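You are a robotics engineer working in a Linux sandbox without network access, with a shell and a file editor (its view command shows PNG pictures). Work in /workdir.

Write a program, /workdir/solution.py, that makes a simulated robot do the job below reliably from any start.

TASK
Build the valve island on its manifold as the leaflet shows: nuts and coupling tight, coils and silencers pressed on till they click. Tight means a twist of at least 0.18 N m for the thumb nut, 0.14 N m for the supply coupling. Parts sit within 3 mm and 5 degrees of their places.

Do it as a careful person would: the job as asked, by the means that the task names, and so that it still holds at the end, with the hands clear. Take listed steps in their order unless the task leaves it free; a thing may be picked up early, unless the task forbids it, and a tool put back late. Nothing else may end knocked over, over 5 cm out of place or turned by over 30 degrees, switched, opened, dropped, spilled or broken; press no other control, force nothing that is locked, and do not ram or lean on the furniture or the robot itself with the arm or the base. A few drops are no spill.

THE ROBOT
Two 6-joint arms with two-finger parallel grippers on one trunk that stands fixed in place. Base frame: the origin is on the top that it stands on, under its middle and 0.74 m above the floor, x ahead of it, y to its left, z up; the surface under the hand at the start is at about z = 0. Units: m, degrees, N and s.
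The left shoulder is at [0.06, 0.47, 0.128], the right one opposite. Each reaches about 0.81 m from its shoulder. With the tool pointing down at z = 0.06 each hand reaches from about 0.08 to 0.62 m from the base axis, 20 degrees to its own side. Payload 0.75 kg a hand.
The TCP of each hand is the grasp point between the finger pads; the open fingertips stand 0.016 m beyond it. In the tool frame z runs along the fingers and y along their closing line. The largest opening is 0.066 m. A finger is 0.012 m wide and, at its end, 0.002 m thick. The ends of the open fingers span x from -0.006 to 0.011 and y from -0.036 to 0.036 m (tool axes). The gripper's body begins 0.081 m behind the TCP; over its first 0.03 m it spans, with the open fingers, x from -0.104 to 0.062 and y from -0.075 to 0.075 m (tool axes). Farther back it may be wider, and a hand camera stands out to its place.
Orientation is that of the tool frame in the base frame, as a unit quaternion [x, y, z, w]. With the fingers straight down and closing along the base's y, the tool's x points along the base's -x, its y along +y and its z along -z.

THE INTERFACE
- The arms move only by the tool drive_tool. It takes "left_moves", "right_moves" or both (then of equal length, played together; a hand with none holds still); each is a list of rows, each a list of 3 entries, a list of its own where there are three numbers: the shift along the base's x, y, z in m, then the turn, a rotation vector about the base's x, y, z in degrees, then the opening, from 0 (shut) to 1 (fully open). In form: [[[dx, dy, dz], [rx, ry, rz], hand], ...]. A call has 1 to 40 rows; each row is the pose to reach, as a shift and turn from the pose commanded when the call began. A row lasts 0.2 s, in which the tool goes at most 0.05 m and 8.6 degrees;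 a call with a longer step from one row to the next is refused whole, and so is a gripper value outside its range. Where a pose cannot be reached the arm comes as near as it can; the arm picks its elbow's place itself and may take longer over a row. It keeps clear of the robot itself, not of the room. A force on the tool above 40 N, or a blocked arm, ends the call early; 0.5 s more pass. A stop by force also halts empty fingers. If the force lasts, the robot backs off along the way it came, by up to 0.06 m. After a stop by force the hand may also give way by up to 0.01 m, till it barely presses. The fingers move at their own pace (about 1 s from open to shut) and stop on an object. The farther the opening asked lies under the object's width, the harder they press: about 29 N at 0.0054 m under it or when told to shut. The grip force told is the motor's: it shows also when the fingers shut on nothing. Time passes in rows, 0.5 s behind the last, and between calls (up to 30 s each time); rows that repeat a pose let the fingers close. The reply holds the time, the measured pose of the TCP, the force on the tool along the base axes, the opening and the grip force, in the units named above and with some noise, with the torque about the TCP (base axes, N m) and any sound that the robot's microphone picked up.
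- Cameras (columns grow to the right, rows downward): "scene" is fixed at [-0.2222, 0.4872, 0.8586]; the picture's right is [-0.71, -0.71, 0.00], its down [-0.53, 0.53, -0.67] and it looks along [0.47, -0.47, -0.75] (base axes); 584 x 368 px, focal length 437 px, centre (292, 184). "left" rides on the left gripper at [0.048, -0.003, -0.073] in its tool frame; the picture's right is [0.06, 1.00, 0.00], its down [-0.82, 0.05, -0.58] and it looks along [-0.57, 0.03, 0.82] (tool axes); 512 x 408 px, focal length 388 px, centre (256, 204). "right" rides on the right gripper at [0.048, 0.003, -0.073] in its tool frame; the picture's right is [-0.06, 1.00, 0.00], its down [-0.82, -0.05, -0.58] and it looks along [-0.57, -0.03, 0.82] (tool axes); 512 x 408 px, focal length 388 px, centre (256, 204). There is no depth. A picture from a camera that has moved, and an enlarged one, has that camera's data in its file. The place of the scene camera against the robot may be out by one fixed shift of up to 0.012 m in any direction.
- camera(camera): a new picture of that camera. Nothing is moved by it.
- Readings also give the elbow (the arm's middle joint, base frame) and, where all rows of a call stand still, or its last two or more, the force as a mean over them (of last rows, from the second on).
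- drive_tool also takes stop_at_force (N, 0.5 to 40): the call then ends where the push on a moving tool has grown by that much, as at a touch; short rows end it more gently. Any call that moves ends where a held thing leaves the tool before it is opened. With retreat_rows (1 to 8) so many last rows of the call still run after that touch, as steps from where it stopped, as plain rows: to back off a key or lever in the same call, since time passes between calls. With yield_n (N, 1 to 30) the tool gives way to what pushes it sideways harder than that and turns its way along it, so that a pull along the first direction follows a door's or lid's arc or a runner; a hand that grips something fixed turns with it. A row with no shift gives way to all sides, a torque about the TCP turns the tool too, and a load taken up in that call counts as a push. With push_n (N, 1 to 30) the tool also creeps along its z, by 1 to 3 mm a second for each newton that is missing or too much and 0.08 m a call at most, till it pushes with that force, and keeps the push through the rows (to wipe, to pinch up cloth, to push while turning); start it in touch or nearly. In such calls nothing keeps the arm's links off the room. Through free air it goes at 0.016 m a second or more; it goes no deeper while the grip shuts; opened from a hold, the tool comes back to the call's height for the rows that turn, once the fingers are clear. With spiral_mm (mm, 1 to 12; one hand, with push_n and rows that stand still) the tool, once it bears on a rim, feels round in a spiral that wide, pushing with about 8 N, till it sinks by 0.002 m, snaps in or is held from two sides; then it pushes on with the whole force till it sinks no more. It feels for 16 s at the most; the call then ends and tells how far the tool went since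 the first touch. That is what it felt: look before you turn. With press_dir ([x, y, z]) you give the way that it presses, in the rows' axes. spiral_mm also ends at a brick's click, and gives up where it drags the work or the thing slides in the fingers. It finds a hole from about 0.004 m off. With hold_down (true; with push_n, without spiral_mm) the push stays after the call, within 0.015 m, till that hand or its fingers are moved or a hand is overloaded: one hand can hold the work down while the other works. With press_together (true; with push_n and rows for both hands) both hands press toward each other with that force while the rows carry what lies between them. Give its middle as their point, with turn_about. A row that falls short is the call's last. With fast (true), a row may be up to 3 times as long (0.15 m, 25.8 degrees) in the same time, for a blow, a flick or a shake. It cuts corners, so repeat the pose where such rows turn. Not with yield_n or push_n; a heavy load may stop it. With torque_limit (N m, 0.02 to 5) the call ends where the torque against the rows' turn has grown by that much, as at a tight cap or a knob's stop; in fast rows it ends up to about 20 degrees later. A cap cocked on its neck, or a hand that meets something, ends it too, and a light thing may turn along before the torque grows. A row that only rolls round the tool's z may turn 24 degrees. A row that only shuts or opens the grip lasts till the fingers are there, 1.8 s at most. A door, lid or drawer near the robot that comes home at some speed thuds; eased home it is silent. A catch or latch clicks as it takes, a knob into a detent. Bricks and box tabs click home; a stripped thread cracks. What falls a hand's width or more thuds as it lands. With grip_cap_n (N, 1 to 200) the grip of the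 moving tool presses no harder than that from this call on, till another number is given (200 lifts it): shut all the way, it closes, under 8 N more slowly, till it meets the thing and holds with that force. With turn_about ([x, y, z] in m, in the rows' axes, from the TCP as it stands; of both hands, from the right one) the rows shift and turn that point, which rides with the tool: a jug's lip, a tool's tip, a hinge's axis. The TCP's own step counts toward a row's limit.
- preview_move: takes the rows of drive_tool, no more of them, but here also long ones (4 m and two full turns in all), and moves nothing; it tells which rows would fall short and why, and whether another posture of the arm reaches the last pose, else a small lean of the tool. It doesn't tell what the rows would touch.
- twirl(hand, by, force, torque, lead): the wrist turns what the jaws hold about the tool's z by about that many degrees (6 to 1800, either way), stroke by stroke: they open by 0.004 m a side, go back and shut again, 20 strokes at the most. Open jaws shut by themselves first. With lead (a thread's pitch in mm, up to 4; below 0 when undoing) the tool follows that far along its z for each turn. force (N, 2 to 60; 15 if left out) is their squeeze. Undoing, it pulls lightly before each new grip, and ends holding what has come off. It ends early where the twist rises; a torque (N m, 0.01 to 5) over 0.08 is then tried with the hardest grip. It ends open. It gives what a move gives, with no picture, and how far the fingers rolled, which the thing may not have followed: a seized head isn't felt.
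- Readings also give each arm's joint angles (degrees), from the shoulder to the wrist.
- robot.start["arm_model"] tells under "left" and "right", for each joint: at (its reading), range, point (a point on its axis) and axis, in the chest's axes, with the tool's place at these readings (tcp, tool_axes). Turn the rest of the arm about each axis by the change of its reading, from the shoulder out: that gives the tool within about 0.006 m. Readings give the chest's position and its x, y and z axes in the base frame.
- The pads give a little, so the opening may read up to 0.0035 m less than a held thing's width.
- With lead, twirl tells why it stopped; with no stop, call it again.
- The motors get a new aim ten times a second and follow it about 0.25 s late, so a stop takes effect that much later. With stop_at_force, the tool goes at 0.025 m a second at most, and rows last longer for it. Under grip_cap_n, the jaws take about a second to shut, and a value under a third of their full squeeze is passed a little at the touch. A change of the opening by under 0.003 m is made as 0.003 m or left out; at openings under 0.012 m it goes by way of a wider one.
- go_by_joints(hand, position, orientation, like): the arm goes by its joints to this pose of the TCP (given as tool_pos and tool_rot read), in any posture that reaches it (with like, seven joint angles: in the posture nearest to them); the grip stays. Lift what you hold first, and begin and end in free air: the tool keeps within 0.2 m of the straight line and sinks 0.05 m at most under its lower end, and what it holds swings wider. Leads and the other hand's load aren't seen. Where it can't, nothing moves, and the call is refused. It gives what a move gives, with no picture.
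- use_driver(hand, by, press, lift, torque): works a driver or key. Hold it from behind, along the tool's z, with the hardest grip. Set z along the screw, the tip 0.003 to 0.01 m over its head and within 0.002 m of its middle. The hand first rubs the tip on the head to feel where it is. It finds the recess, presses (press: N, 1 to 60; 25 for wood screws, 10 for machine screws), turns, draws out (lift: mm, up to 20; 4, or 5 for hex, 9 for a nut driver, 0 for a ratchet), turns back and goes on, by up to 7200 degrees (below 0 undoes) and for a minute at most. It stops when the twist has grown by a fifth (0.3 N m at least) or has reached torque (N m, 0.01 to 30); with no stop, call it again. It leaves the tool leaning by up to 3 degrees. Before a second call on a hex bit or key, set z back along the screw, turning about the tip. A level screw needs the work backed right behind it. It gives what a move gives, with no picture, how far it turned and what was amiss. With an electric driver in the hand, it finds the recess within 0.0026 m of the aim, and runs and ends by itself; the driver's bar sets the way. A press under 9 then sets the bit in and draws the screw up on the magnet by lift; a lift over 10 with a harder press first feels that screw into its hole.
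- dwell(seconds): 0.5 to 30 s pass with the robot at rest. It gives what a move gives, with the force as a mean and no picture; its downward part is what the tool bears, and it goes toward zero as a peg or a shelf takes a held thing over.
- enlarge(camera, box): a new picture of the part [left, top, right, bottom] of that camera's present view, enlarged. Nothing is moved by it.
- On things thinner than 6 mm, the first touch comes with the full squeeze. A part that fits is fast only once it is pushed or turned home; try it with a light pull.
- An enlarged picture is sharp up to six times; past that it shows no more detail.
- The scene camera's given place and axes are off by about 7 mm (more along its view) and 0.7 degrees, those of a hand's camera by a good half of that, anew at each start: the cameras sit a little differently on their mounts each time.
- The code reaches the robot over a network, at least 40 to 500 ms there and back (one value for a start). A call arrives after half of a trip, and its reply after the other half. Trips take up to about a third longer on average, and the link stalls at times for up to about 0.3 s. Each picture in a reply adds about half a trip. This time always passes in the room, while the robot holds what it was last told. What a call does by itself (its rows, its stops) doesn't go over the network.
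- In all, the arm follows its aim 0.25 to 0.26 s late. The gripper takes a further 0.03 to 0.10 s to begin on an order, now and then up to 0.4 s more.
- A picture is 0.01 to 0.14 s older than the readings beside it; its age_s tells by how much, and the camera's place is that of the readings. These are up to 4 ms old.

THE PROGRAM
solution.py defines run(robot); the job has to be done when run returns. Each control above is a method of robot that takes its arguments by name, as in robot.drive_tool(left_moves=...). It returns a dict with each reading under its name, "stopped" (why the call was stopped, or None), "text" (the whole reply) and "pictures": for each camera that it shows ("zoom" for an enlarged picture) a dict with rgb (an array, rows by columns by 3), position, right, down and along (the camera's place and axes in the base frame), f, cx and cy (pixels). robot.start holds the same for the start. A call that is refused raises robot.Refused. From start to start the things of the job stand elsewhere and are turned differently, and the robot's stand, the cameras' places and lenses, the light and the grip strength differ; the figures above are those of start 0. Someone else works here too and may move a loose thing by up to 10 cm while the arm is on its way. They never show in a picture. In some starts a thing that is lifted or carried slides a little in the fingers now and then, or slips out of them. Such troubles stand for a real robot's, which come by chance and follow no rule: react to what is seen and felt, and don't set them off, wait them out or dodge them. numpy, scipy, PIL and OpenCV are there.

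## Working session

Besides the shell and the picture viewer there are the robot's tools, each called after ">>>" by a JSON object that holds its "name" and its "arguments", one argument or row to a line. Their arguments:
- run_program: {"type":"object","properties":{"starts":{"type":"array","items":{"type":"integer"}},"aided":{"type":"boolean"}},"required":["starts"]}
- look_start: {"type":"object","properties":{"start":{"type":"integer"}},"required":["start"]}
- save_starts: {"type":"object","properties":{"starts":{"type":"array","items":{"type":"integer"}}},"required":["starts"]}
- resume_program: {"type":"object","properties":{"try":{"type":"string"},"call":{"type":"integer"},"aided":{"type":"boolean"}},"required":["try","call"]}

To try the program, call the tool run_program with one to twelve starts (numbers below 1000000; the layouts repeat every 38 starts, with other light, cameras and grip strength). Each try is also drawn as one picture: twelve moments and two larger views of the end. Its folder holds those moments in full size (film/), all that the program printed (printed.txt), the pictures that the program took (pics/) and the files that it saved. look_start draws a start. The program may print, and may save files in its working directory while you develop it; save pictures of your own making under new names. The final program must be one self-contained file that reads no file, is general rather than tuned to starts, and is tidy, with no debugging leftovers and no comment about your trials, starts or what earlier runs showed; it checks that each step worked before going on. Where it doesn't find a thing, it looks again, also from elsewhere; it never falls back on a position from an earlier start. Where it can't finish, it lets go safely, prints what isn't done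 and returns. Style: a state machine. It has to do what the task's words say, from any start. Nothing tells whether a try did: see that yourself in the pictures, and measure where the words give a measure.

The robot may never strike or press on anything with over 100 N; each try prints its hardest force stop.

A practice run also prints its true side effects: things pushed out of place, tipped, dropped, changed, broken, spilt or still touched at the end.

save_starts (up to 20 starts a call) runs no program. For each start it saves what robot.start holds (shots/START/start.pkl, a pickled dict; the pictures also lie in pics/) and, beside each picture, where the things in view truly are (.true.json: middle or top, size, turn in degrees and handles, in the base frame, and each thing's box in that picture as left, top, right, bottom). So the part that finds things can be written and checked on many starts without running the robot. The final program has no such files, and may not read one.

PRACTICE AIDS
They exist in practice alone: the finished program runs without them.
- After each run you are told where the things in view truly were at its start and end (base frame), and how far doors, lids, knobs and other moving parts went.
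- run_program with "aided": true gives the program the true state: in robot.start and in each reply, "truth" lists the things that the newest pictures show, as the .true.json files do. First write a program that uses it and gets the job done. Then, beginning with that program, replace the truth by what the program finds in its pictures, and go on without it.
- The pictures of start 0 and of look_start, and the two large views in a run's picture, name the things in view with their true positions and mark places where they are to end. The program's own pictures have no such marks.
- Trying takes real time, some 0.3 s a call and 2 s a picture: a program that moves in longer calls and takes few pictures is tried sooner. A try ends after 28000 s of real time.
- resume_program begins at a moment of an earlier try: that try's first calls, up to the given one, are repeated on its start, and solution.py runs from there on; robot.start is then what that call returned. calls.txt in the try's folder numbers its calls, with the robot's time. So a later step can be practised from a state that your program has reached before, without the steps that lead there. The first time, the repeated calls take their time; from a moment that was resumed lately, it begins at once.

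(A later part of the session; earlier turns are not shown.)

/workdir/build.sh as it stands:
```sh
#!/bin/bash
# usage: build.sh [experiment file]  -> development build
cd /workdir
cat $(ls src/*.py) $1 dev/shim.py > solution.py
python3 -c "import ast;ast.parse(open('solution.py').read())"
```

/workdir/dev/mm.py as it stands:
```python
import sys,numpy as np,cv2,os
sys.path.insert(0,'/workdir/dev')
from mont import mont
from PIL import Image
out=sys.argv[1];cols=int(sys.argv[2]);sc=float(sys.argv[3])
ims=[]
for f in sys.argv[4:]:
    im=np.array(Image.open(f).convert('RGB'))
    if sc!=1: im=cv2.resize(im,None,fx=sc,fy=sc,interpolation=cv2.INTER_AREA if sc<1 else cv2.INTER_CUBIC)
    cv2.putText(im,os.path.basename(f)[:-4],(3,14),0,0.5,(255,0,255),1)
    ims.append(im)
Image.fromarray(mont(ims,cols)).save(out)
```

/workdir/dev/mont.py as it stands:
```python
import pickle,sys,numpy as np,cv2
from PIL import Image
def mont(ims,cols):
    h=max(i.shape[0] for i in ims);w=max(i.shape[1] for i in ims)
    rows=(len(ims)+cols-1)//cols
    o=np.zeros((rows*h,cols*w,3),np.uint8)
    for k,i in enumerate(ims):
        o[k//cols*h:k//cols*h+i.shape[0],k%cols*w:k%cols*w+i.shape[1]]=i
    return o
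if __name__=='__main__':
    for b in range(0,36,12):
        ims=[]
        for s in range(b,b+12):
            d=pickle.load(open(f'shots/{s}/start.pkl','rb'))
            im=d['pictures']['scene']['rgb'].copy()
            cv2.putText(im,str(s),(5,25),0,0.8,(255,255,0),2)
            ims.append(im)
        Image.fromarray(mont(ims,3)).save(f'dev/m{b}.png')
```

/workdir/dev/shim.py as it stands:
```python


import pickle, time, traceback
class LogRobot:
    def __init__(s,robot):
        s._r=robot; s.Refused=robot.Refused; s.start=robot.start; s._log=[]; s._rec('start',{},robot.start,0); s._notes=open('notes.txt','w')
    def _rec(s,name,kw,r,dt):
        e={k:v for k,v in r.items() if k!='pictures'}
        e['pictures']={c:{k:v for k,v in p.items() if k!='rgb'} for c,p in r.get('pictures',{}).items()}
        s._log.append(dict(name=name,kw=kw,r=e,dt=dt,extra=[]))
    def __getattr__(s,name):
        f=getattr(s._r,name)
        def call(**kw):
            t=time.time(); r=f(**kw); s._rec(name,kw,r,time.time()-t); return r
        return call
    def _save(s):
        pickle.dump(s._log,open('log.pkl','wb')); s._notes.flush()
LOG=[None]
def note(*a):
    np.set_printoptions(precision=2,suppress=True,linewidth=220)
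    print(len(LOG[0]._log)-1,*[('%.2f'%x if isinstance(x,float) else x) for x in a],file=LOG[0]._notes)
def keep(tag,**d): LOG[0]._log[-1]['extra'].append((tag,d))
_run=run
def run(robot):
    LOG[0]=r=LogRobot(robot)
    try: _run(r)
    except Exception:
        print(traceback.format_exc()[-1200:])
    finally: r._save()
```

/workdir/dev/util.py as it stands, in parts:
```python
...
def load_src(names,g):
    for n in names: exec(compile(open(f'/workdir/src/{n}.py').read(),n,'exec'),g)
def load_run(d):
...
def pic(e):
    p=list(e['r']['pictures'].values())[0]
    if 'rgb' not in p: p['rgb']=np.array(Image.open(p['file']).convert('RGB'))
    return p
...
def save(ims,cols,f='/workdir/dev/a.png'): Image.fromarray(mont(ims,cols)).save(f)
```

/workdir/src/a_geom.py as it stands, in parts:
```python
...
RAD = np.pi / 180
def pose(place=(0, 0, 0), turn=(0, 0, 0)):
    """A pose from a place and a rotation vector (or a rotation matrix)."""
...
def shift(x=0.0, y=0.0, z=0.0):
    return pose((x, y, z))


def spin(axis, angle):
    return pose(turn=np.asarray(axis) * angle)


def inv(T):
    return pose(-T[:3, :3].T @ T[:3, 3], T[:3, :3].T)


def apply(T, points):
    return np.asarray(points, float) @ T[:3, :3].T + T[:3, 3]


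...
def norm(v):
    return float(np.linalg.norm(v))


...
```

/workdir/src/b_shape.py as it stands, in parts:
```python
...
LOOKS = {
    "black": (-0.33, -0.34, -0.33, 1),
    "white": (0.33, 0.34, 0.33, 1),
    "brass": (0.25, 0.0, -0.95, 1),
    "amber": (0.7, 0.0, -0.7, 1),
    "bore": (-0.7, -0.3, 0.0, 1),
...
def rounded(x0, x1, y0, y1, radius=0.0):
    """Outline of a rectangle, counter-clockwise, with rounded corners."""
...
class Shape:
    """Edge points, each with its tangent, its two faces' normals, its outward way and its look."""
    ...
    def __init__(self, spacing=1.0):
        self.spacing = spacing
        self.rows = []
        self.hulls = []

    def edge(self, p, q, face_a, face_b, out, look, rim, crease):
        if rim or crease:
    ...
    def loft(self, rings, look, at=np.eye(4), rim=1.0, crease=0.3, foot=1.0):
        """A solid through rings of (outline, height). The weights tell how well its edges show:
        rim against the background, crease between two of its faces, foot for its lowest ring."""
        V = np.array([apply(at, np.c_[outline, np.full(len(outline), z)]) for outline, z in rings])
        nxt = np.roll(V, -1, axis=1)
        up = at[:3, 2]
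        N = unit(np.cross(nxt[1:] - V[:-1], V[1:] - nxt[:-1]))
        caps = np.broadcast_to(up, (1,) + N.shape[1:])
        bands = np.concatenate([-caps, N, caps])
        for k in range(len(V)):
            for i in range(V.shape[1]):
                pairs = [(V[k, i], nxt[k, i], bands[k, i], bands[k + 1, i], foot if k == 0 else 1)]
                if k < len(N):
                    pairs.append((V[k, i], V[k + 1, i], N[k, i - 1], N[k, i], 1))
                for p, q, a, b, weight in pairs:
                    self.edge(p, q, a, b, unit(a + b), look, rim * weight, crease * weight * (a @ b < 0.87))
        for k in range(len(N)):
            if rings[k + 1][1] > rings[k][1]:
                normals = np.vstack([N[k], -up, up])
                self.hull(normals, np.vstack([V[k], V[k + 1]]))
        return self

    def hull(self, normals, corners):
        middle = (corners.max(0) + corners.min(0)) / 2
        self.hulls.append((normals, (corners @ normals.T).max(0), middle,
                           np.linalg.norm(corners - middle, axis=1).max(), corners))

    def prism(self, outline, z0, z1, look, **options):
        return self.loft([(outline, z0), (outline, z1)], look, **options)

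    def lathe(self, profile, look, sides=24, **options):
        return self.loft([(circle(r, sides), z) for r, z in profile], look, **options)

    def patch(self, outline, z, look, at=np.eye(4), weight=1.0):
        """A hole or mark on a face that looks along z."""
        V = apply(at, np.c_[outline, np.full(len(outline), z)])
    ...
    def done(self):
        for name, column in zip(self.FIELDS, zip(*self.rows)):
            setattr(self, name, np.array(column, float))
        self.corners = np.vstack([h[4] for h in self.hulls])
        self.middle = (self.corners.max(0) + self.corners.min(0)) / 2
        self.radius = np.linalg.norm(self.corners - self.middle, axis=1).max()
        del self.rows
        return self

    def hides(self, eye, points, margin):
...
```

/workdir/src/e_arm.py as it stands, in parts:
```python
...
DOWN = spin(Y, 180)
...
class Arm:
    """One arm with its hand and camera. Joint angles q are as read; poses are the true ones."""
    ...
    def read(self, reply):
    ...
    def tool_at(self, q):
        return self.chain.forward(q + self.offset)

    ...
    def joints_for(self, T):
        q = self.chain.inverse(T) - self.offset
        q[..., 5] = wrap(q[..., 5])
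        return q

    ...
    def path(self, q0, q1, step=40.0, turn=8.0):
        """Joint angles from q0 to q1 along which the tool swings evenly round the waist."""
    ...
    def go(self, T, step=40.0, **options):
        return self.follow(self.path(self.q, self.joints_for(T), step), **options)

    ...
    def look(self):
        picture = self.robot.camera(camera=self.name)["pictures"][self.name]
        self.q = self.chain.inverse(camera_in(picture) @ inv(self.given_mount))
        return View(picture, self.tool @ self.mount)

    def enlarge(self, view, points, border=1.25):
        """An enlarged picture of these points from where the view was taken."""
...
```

>>> {"name": "run_program", "arguments": {
  "starts": [0,6],
  "aided": true
}}

```text
start 0: the program ran to its end; ended at 71 s after 61 calls; force stops 0; side effects: none; picture: runs/014_start0/film.png
truly, at the start (base frame, m): silver air valve middle [0.202, 0.279, 0.03], turned 173.0 degrees; red air valve middle [0.282, 0.197, 0.03], turned 130.0 degrees; silver air valve middle [0.132, -0.086, 0.03], turned -121.0 degrees; blanking block middle [0.432, 0.22, 0.015], turned -137.0 degrees; clamp bar middle [0.301, 0.395, 0.005], turned -156.0 degrees; thumb nut middle [0.458, 0.155, 0.008], turned -27.0 degrees; thumb nut middle [0.423, 0.052, 0.008], turned -139.0 degrees; solenoid coil middle [0.404, -0.064, 0.014], turned -114.0 degrees; solenoid coil middle [0.443, -0.256, 0.014], turned -73.0 degrees; solenoid coil middle [0.387, -0.316, 0.014], turned -163.0 degrees; exhaust silencer middle [0.431, -0.395, 0.009], turned -20.0 degrees; exhaust silencer middle [0.235, -0.524, 0.009], turned -95.0 degrees; supply coupling middle [0.185, -0.179, 0.012], turned -45.0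 degrees; leaflet middle [0.593, -0.107, 0.133], turned -86.0 degrees
truly, at the end (base frame, m): silver air valve middle [0.202, 0.279, 0.03], turned 173.0 degrees; red air valve middle [0.282, 0.197, 0.03], turned 130.0 degrees; silver air valve middle [0.132, -0.086, 0.03], turned -121.0 degrees; blanking block middle [0.432, 0.22, 0.015], turned -137.0 degrees; clamp bar middle [0.301, 0.395, 0.005], turned -156.0 degrees; thumb nut middle [0.458, 0.155, 0.008], turned -27.0 degrees; thumb nut middle [0.423, 0.052, 0.008], turned -139.0 degrees; solenoid coil middle [0.404, -0.064, 0.014], turned -114.0 degrees; solenoid coil middle [0.443, -0.256, 0.014], turned -73.0 degrees; solenoid coil middle [0.387, -0.316, 0.014], turned -163.0 degrees; exhaust silencer middle [0.431, -0.395, 0.009], turned -20.0 degrees; exhaust silencer middle [0.235, -0.524, 0.009], turned -95.0 degrees; supply coupling middle [0.185, -0.179, 0.012], turned -45.0 degrees

start 6: the program ran to its end; ended at 2 s after 1 calls; force stops 0; side effects: none; picture: runs/014_start6/film.png
truly, at the start (base frame, m): silver air valve middle [0.163, 0.124, 0.03], turned -180.0 degrees; red air valve middle [0.134, 0.224, 0.03], turned -25.0 degrees; silver air valve middle [0.11, 0.047, 0.03], turned -17.0 degrees; blanking block middle [0.303, 0.269, 0.015], turned 30.0 degrees; clamp bar middle [0.335, 0.466, 0.005], turned 108.0 degrees; thumb nut middle [0.389, 0.305, 0.008], turned -7.0 degrees; thumb nut middle [0.398, 0.136, 0.008], turned 0.0 degrees; solenoid coil middle [0.325, -0.2, 0.014], turned -112.0 degrees; solenoid coil middle [0.359, -0.255, 0.014], turned -67.0 degrees; solenoid coil middle [0.38, -0.022, 0.014], turned -148.0 degrees; exhaust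 silencer middle [0.078, -0.327, 0.009], turned -16.0 degrees; exhaust silencer middle [0.385, -0.16, 0.009], turned -2.0 degrees; supply coupling middle [0.159, -0.142, 0.012], turned 55.0 degrees; leaflet middle [0.57, -0.01, 0.133], turned -81.0 degrees
truly, at the end (base frame, m): silver air valve middle [0.163, 0.124, 0.03], turned -180.0 degrees; red air valve middle [0.134, 0.224, 0.03], turned -25.0 degrees; silver air valve middle [0.11, 0.047, 0.03], turned -17.0 degrees; blanking block middle [0.303, 0.269, 0.015], turned 30.0 degrees; clamp bar middle [0.335, 0.466, 0.005], turned 108.0 degrees; thumb nut middle [0.389, 0.305, 0.008], turned -7.0 degrees; thumb nut middle [0.398, 0.136, 0.008], turned 0.0 degrees; solenoid coil middle [0.325, -0.2, 0.014], turned -112.0 degrees; solenoid coil middle [0.359, -0.255, 0.014], turned -67.0 degrees; solenoid coil middle [0.38, -0.022, 0.014], turned -148.0 degrees; exhaust silencer middle [0.078, -0.327, 0.009], turned -16.0 degrees; exhaust silencer middle [0.385, -0.16, 0.009], turned -2.0 degrees; supply coupling middle [0.159, -0.142, 0.012], turned 55.0 degrees; leaflet middle [0.57, -0.01, 0.133], turned -81.0 degrees
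  r = _umath_linalg.det(a, signature=signature)
7, in go
    return self.follow(self.path(self.q, self.joints_for(T), step), **options)
                       ~~~~~~~~~^^^^^^^^^^^^^^^^^^^^^^^^^^^^^^^^^^
  File "solution.py", line 519, in path
    swing = sum(norm(turn_of(b @ inv(a))) for a, b in zip(T, T[1:]))
  File "solution.py", line 519, in <genexpr>
    swing = sum(norm(turn_of(b @ inv(a))) for a, b in zip(T, T[1:]))
                     ~~~~~~~^^^^^^^^^^^^
  File "solution.py", line 39, in turn_of
    return Rotation.from_matrix(T[:3, :3]).as_rotvec(degrees=True)
           ~~~~~~~~~~~~~~~~~~~~^^^^^^^^^^^
  File "scipy/spatial/transform/_rotation.pyx", line 1159, in scipy.spatial.transform._rotation.Rotation.from_matrix
    u, s, vh = gufunc(a, signature=signature)
               ~~~~~~^^^^^^^^^^^^^^^^^^^^^^^^
    raise LinAlgError("SVD did not converge")
numpy.linalg.LinAlgError: SVD did not converge
```

```bash
cd /workdir; rm dev/a.png; python3 dev/mm.py dev/a.png 4 0.8 $(ls runs/014_start6/pics/*left.png | tail -n +2) $(ls runs/014_start6/pics/*right.png | tail -n +2); ls runs/014_start6/pics/*zoom.png | wc -l
```

```text
0Traceback (most recent call last):
  File "/workdir/dev/mm.py", line 12, in <module>
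    Image.fromarray(mont(ims,cols)).save(out)
                    ~~~~^^^^^^^^^^
  File "/workdir/dev/mont.py", line 4, in mont
    h=max(i.shape[0] for i in ims);w=max(i.shape[1] for i in ims)
ValueError: max() iterable argument is empty
ls: cannot access 'runs/014_start6/pics/*zoom.png': No such file or directory
```

View /workdir/dev/a.png

```text
The path /workdir/dev/a.png does not exist. Please provide a valid path.
```

```bash
cd /workdir; python3 dev/mm.py dev/a.png 4 0.8 $(ls runs/014_start0/pics/*left.png | tail -n +2) $(ls runs/014_start0/pics/*right.png | tail -n +2); ls runs/014_start0/pics/*zoom.png | wc -l
```

```text
24
```

View /workdir/dev/a.png

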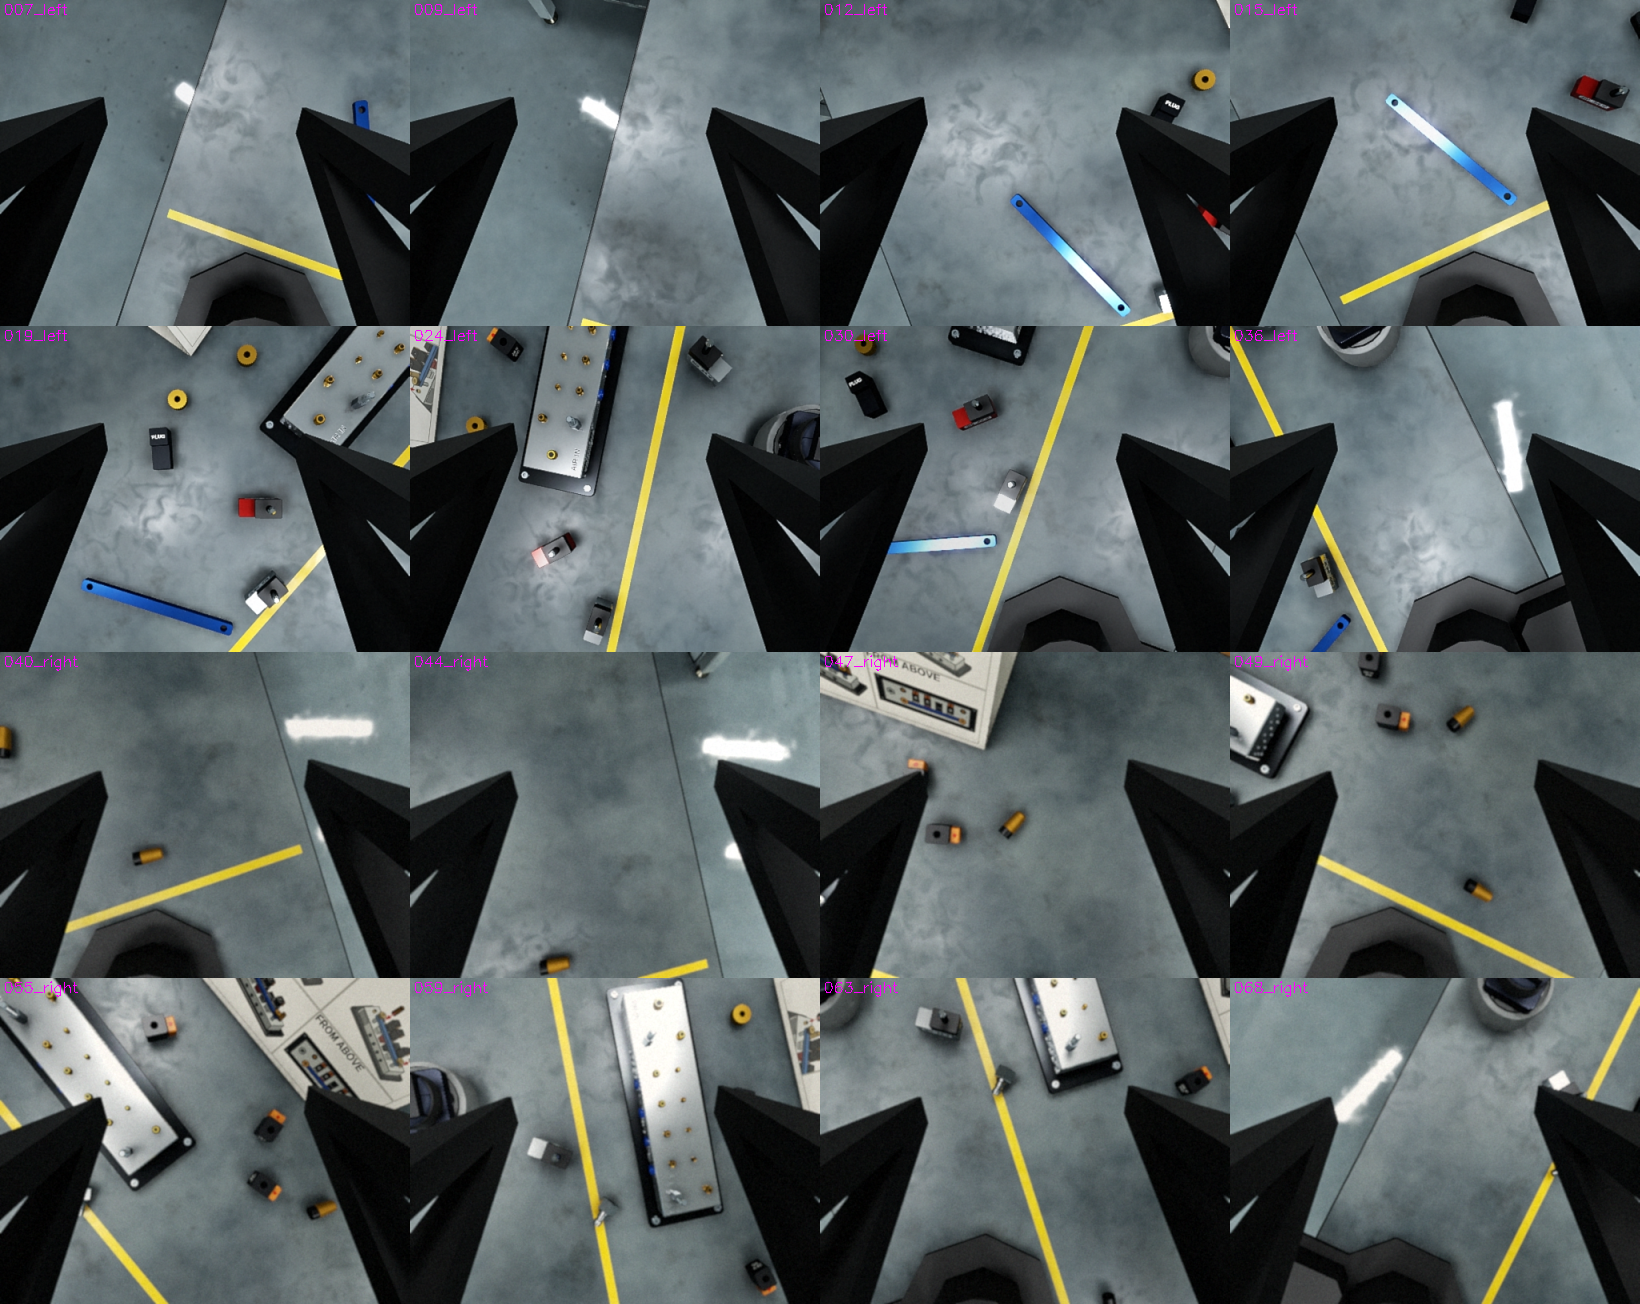

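```bash
cd /workdir; python3 - <<'E'
s=open('src/b_shape.py').read()
s=s.replace('''        self.rows = []
        self.hulls = []
''','''        self.rows = []
        self.spots = []
        self.hulls = []
''')
s=s.replace('''                self.hull(normals, np.vstack([V[k], V[k + 1]]))
        return self
''','''                self.hull(normals, np.vstack([V[k], V[k + 1]]))
        layers = np.concatenate([V[:1].mean(1, keepdims=True) + 0 * V[:1], V, V[-1:].mean(1, keepdims=True) + 0 * V[:1]])
        for low, high, normals in zip(layers, layers[1:], bands):
            for a, b, c, d, normal in zip(low, np.roll(low, -1, 0), high, np.roll(high, -1, 0), normals):
                self.face(a, b, c, d, normal, look)
        return self

    def face(self, a, b, c, d, normal, look):
        """Spots on the face between the edges a-b and c-d, each with the area it stands for."""
        across, along = (int(max(norm(p), norm(q)) / (5 * self.spacing)) + 1 for p, q in ((b - a, d - c), (c - a, d - b)))
        for s in (np.arange(across) + 0.5) / across:
            for t in (np.arange(along) + 0.5) / along:
                low, high = a + s * (b - a), c + s * (d - c)
                area = norm(np.cross((1 - t) * (b - a) + t * (d - c), high - low)) / (across * along)
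                self.spots.append((*(low + t * (high - low)), *normal, area, list(LOOKS).index(look)))
''')
s=s.replace('''        del self.rows
        return self
''','''        self.spots = np.array(self.spots)
        points = np.vstack([self.corners, self.point, self.spots[:, :3]])
        self.probes = points[np.unique(np.round(points / (3 * self.spacing)), axis=0, return_index=True)[1]]
        return self

    def distance(self, points, within):
        """How far the nearest of these points is from the shape, if that is less than `within`."""
        least = within
        for normals, offsets, middle, radius, _ in self.hulls:
            near = points[((points - middle) ** 2).sum(1) < (radius + within) ** 2]
            if len(near):
                least = min(least, (near @ normals.T - offsets).max(1).min())
        return least
''')
s+='''

def gap_between(a, a_pose, b, b_pose, within=25.0):
    """The gap between two shapes, or `within` if it is wider."""
    T = inv(a_pose) @ b_pose
    if norm(apply(T, b.middle) - a.middle) > a.radius + b.radius + within:
        return within
    return min(a.distance(apply(T, b.probes), within), b.distance(apply(inv(T), a.probes), within))
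'''
open('src/b_shape.py','w').write(s)
E
cat > dev/hand0.py <<'E'

def fingers(opening):
    s = Shape()
    for side in (1, -1):
        def ring(x0, x1, inner, outer):
            return rounded(x0, x1, *sorted((side * (opening / 2 + inner), side * (opening / 2 + outer))))
        s.loft([(ring(-20.2, 18.2, 4.94, 23.17), -34.8), (ring(-1.8, 8.2, -0.27, 1.03), 15.2)], "black", crease=0, foot=0)
        s.prism(ring(-26, 33, 1, 29), -82, -45, "black", rim=0, crease=0)
    return s.done()
def body():
    s = Shape(4)
    s.prism(rounded(-26, 26, -77, 77), -112, -81, "black")
    s.prism(rounded(26, 64, -14, 14), -100, -72, "black")
    s.prism(rounded(-110, -26, -30, 30), -150, -98, "black")
    s.lathe([(42, -240), (42, -112)], "black", sides=8)
    return s.done()
def leaflet(lean=20):
    s=Shape(4); t=265*np.tan(lean*RAD)
    return s.loft([(rounded(-210,210,0,193),0),(rounded(-210,210,t,t+20),265)],'white').done()
def mast():
    return Shape(4).lathe([(70,0),(70,50),(50,60),(50,700)],'metal',sides=12).done()
E
cat > dev/e10.py <<'E'

def run(robot):
    A={h:Arm(robot,h) for h in('left','right')}
    TR=robot.start['truth'];lf=[t for t in TR if t['name']=='leaflet'][0]
    obst=[(leaflet(),shift(*np.array(lf['centre'][:2])*1000)@spin(Z,lf['yaw'])@shift(y=-97)),(mast(),np.eye(4))]
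    B=body();F=fingers(66)
    def park(a): a.go(shift(300,-470*a.chain.hand,200)@DOWN)
    def ok(a,q):
        if np.isnan(q).any() or (q<a.chain.range[:,0]+5).any() or (q>a.chain.range[:,1]-5).any() or q[2]<28: return False
        for T in a.tool_at(a.path(a.q,q)):
            if min(apply(T,s.probes)[:,2].min() for s in(B,F))<72: return False
            if any(gap_between(s,T,*o)<20 for s in(B,F) for o in obst): return False
        return True
    park(A['right']);park(A['left'])
    todo=[('left',0),('left',1),('left',3),('left',4),('left',5),('right',9),('right',10),('right',11),('right',12)]
    last='left'
    for h,i in todo:
        if h!=last: park(A[last])
        last=h;a=A[h];t=TR[i];c=np.array(t['centre'])*1000;bar='bar' in t['name'];n=0
        for off,dist,yaws in((35,175,range(-180,180,60)),(65,230,range(-150,180,90)),(8,175,(0,180))):
            for yaw in yaws:
                R=spin(Z,t['yaw']+yaw)@spin(Y,35-off)@DOWN
                cam=R@a.mount;T=pose(c-cam[:3,3]-cam[:3,2]*(dist+60*bar),R[:3,:3])
                q=a.joints_for(T)
                if not ok(a,q): continue
                s=a.go(T)
                if s: print(s);return
                v=a.look();keep('view',h=h,q=a.q.copy(),truth=t);n+=1
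                r=max(t['size'])*500
                a.enlarge(v,c+r*np.vstack([np.eye(3),-np.eye(3)]),1.7)
        note(t['name'],n)
    park(A[last])
E
cat dev/hand0.py dev/e10.py > /tmp/e.py; ./build.sh /tmp/e.py; cd dev; python3 - <<'E'
from util import *
import time
load_src(['a_geom','b_shape','c_fit','d_chain','e_arm'],globals());exec(open('hand0.py').read())
t=time.time();B=body();F=fingers(66);Lf=leaflet();print(time.time()-t,len(B.probes),len(F.probes),len(Lf.probes))
t=time.time();print(gap_between(B,shift(-100,-20,0)@DOWN,Lf,np.eye(4)),time.time()-t)
L=load_run('/workdir/runs/014_start0');print([t['name'] for t in L[0]['r']['truth']])
E
```

```text
0.1811826229095459 488 1802 1538
-25.858847775417615 0.0005059242248535156
['silver air valve', 'red air valve', 'silver air valve', 'blanking block', 'clamp bar', 'thumb nut', 'thumb nut', 'solenoid coil', 'solenoid coil', 'solenoid coil', 'exhaust silencer', 'exhaust silencer', 'supply coupling', 'leaflet']
```

>>> {"name": "run_program", "arguments": {
  "starts": [0,38],
  "aided": true
}}

```text
start 0: the program ran to its end; ended at 178 s after 99 calls; force stops 0; side effects: none; picture: runs/015_start0/film.png
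truly, at the start (base frame, m): silver air valve middle [0.202, 0.279, 0.03], turned 173.0 degrees; red air valve middle [0.282, 0.197, 0.03], turned 130.0 degrees; silver air valve middle [0.132, -0.086, 0.03], turned -121.0 degrees; blanking block middle [0.432, 0.22, 0.015], turned -137.0 degrees; clamp bar middle [0.301, 0.395, 0.005], turned -156.0 degrees; thumb nut middle [0.458, 0.155, 0.008], turned -27.0 degrees; thumb nut middle [0.423, 0.052, 0.008], turned -139.0 degrees; solenoid coil middle [0.404, -0.064, 0.014], turned -114.0 degrees; solenoid coil middle [0.443, -0.256, 0.014], turned -73.0 degrees; solenoid coil middle [0.387, -0.316, 0.014], turned -163.0 degrees; exhaust silencer middle [0.431, -0.395, 0.009], turned -20.0 degrees; exhaust silencer middle [0.235, -0.524, 0.009], turned -95.0 degrees; supply coupling middle [0.185, -0.179, 0.012], turned -45.0 degrees; leaflet middle [0.593, -0.107, 0.133], turned -86.0 degrees
truly, at the end (base frame, m): silver air valve middle [0.202, 0.279, 0.03], turned 173.0 degrees; red air valve middle [0.282, 0.197, 0.03], turned 130.0 degrees; silver air valve middle [0.132, -0.086, 0.03], turned -121.0 degrees; blanking block middle [0.432, 0.22, 0.015], turned -137.0 degrees; thumb nut middle [0.458, 0.155, 0.008], turned -27.0 degrees; thumb nut middle [0.423, 0.052, 0.008], turned -139.0 degrees; solenoid coil middle [0.404, -0.064, 0.014], turned -114.0 degrees; solenoid coil middle [0.443, -0.256, 0.014], turned -73.0 degrees; solenoid coil middle [0.387, -0.316, 0.014], turned -163.0 degrees; exhaust silencer middle [0.431, -0.395, 0.009], turned -20.0 degrees; exhaust silencer middle [0.235, -0.524, 0.009], turned -95.0 degrees; supply coupling middle [0.185, -0.179, 0.012], turned -45.0 degrees

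start 38: the program ran to its end; ended at 173 s after 99 calls; force stops 0; side effects: none; picture: runs/015_start38/film.png
truly, at the start (base frame, m): silver air valve middle [0.202, 0.279, 0.03], turned 173.0 degrees; red air valve middle [0.282, 0.197, 0.03], turned 130.0 degrees; silver air valve middle [0.132, -0.086, 0.03], turned -121.0 degrees; blanking block middle [0.432, 0.22, 0.015], turned -137.0 degrees; clamp bar middle [0.301, 0.395, 0.005], turned -156.0 degrees; thumb nut middle [0.458, 0.155, 0.008], turned -27.0 degrees; thumb nut middle [0.423, 0.052, 0.008], turned -139.0 degrees; solenoid coil middle [0.404, -0.064, 0.014], turned -114.0 degrees; solenoid coil middle [0.443, -0.256, 0.014], turned -73.0 degrees; solenoid coil middle [0.387, -0.316, 0.014], turned -163.0 degrees; exhaust silencer middle [0.431, -0.395, 0.009], turned -20.0 degrees; exhaust silencer middle [0.235, -0.524, 0.009], turned -95.0 degrees; supply coupling middle [0.185, -0.179, 0.012], turned -45.0 degrees; leaflet middle [0.593, -0.107, 0.133], turned -86.0 degrees
truly, at the end (base frame, m): silver air valve middle [0.202, 0.279, 0.03], turned 173.0 degrees; red air valve middle [0.282, 0.197, 0.03], turned 130.0 degrees; silver air valve middle [0.132, -0.086, 0.03], turned -121.0 degrees; blanking block middle [0.432, 0.22, 0.015], turned -137.0 degrees; clamp bar middle [0.301, 0.395, 0.005], turned -156.0 degrees; thumb nut middle [0.458, 0.155, 0.008], turned -27.0 degrees; thumb nut middle [0.423, 0.052, 0.008], turned -139.0 degrees; solenoid coil middle [0.404, -0.064, 0.014], turned -114.0 degrees; solenoid coil middle [0.443, -0.256, 0.014], turned -73.0 degrees; solenoid coil middle [0.387, -0.316, 0.014], turned -163.0 degrees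; exhaust silencer middle [0.431, -0.395, 0.009], turned -20.0 degrees; exhaust silencer middle [0.235, -0.524, 0.009], turned -95.0 degrees; supply coupling middle [0.185, -0.179, 0.012], turned -45.0 degrees
```

```bash
cd /workdir; cat runs/015_start0/notes.txt runs/015_start38/notes.txt | tr '\n' ';'; cat > dev/t12.py <<'E'
from util import *
L=load_run('/workdir/runs/'+sys.argv[1]);ims=[]
for i,e in enumerate(L):
    if e['extra'] and e['extra'][0][0]=='view' and any(k in e['extra'][0][1]['truth']['name'] for k in sys.argv[2].split(',')):
        im=pic(L[i+1])['rgb'][24:384,76:436];im=cv2.resize((255*(im/255.)**0.6).astype(np.uint8),(260,260),interpolation=cv2.INTER_AREA);cv2.putText(im,str(i),(3,14),0,0.5,(255,0,255),1);ims.append(im)
save(ims,7)
E
python3 dev/t12.py 015_start0 silver,blank,coupling
```

```text
27 silver air valve 8;45 red air valve 6;51 blanking block 2;76 clamp bar 8;79 thumb nut 1;86 solenoid coil 2;89 exhaust silencer 1;92 exhaust silencer 1;98 supply coupling 2;27 silver air valve 8;45 red air valve 6;51 blanking block 2;76 clamp bar 8;79 thumb nut 1;86 solenoid coil 2;89 exhaust silencer 1;92 exhaust silencer 1;98 supply coupling 2;
```

View /workdir/dev/a.png

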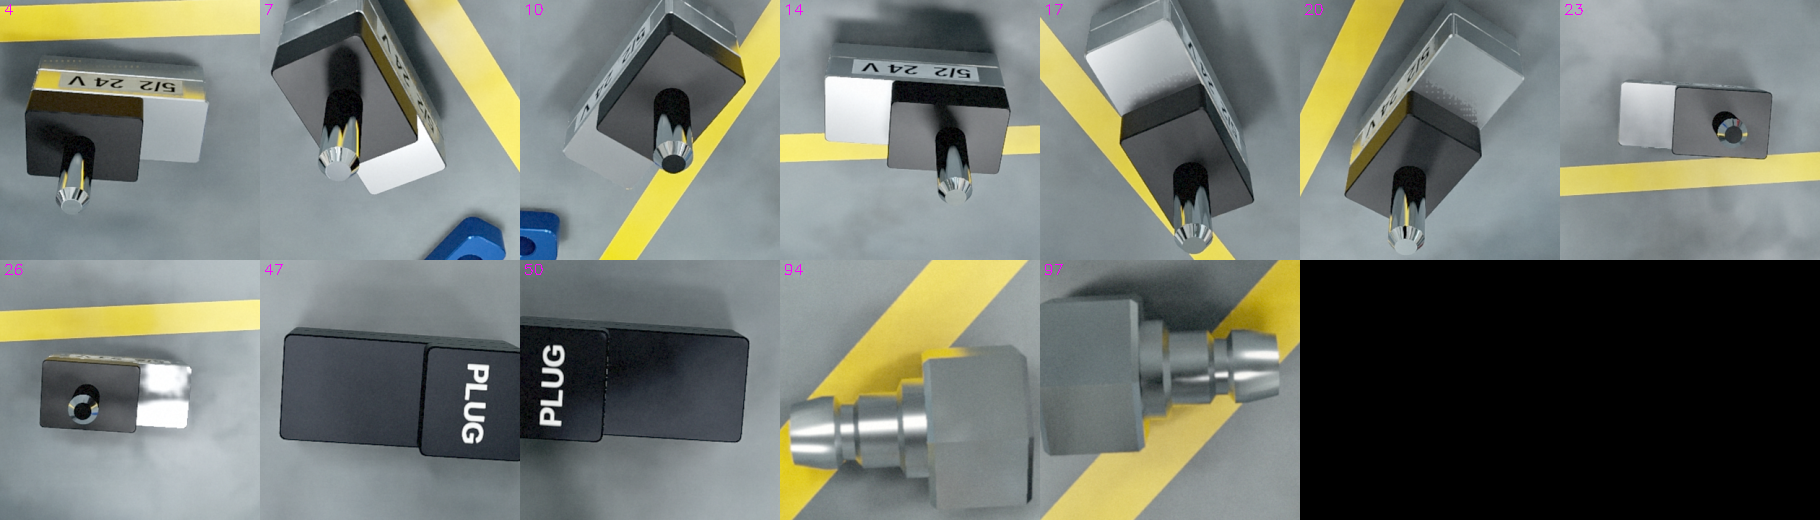

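```bash
cd /workdir; sed -i 's/((35,175,range(-180,180,60)),(65,230,range(-150,180,90)),(8,175,(0,180)))/((35,205,range(-180,180,45)),(62,300,range(-180,180,45)))/; s/<72/<66/; s/,1.7)$/,2.0)/; s/todo=.*/todo=[("left",1),("left",3),("left",5),("right",9),("right",11),("right",12)]/' dev/e10.py; cat dev/hand0.py dev/e10.py > /tmp/e.py; ./build.sh /tmp/e.py
```

```text
(no output)
```

>>> {"name": "run_program", "arguments": {
  "starts": [0],
  "aided": true
}}

```text
start 0: the program ran to its end; ended at 283 s after 207 calls; force stops 0; side effects: none; picture: runs/016_start0/film.png
truly, at the start (base frame, m): silver air valve middle [0.202, 0.279, 0.03], turned 173.0 degrees; red air valve middle [0.282, 0.197, 0.03], turned 130.0 degrees; silver air valve middle [0.132, -0.086, 0.03], turned -121.0 degrees; blanking block middle [0.432, 0.22, 0.015], turned -137.0 degrees; clamp bar middle [0.301, 0.395, 0.005], turned -156.0 degrees; thumb nut middle [0.458, 0.155, 0.008], turned -27.0 degrees; thumb nut middle [0.423, 0.052, 0.008], turned -139.0 degrees; solenoid coil middle [0.404, -0.064, 0.014], turned -114.0 degrees; solenoid coil middle [0.443, -0.256, 0.014], turned -73.0 degrees; solenoid coil middle [0.387, -0.316, 0.014], turned -163.0 degrees; exhaust silencer middle [0.431, -0.395, 0.009], turned -20.0 degrees; exhaust silencer middle [0.235, -0.524, 0.009], turned -95.0 degrees; supply coupling middle [0.185, -0.179, 0.012], turned -45.0 degrees; leaflet middle [0.593, -0.107, 0.133], turned -86.0 degrees
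truly, at the end (base frame, m): silver air valve middle [0.202, 0.279, 0.03], turned 173.0 degrees; red air valve middle [0.282, 0.197, 0.03], turned 130.0 degrees; silver air valve middle [0.132, -0.086, 0.03], turned -121.0 degrees; blanking block middle [0.432, 0.22, 0.015], turned -137.0 degrees; clamp bar middle [0.301, 0.395, 0.005], turned -156.0 degrees; thumb nut middle [0.458, 0.155, 0.008], turned -27.0 degrees; thumb nut middle [0.423, 0.052, 0.008], turned -139.0 degrees; solenoid coil middle [0.404, -0.064, 0.014], turned -114.0 degrees; solenoid coil middle [0.443, -0.256, 0.014], turned -73.0 degrees; solenoid coil middle [0.387, -0.316, 0.014], turned -163.0 degrees; exhaust silencer middle [0.431, -0.395, 0.009], turned -20.0 degrees; exhaust silencer middle [0.235, -0.524, 0.009], turned -95.0 degrees; supply coupling middle [0.185, -0.179, 0.012], turned -45.0 degrees
```

```bash
cd /workdir; cat runs/016_start0/notes.txt | tr '\n' ';'; sed -i 's/(260,260)/(200,200)/; s/save(ims,7)/save(ims,9)/' dev/t12.py; python3 dev/t12.py 016_start0 red,blank,coupling,nut,coil,sil
```

```text
35 red air valve 11;68 blanking block 11;92 thumb nut 8;126 solenoid coil 11;169 exhaust silencer 14;206 supply coupling 12;
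```

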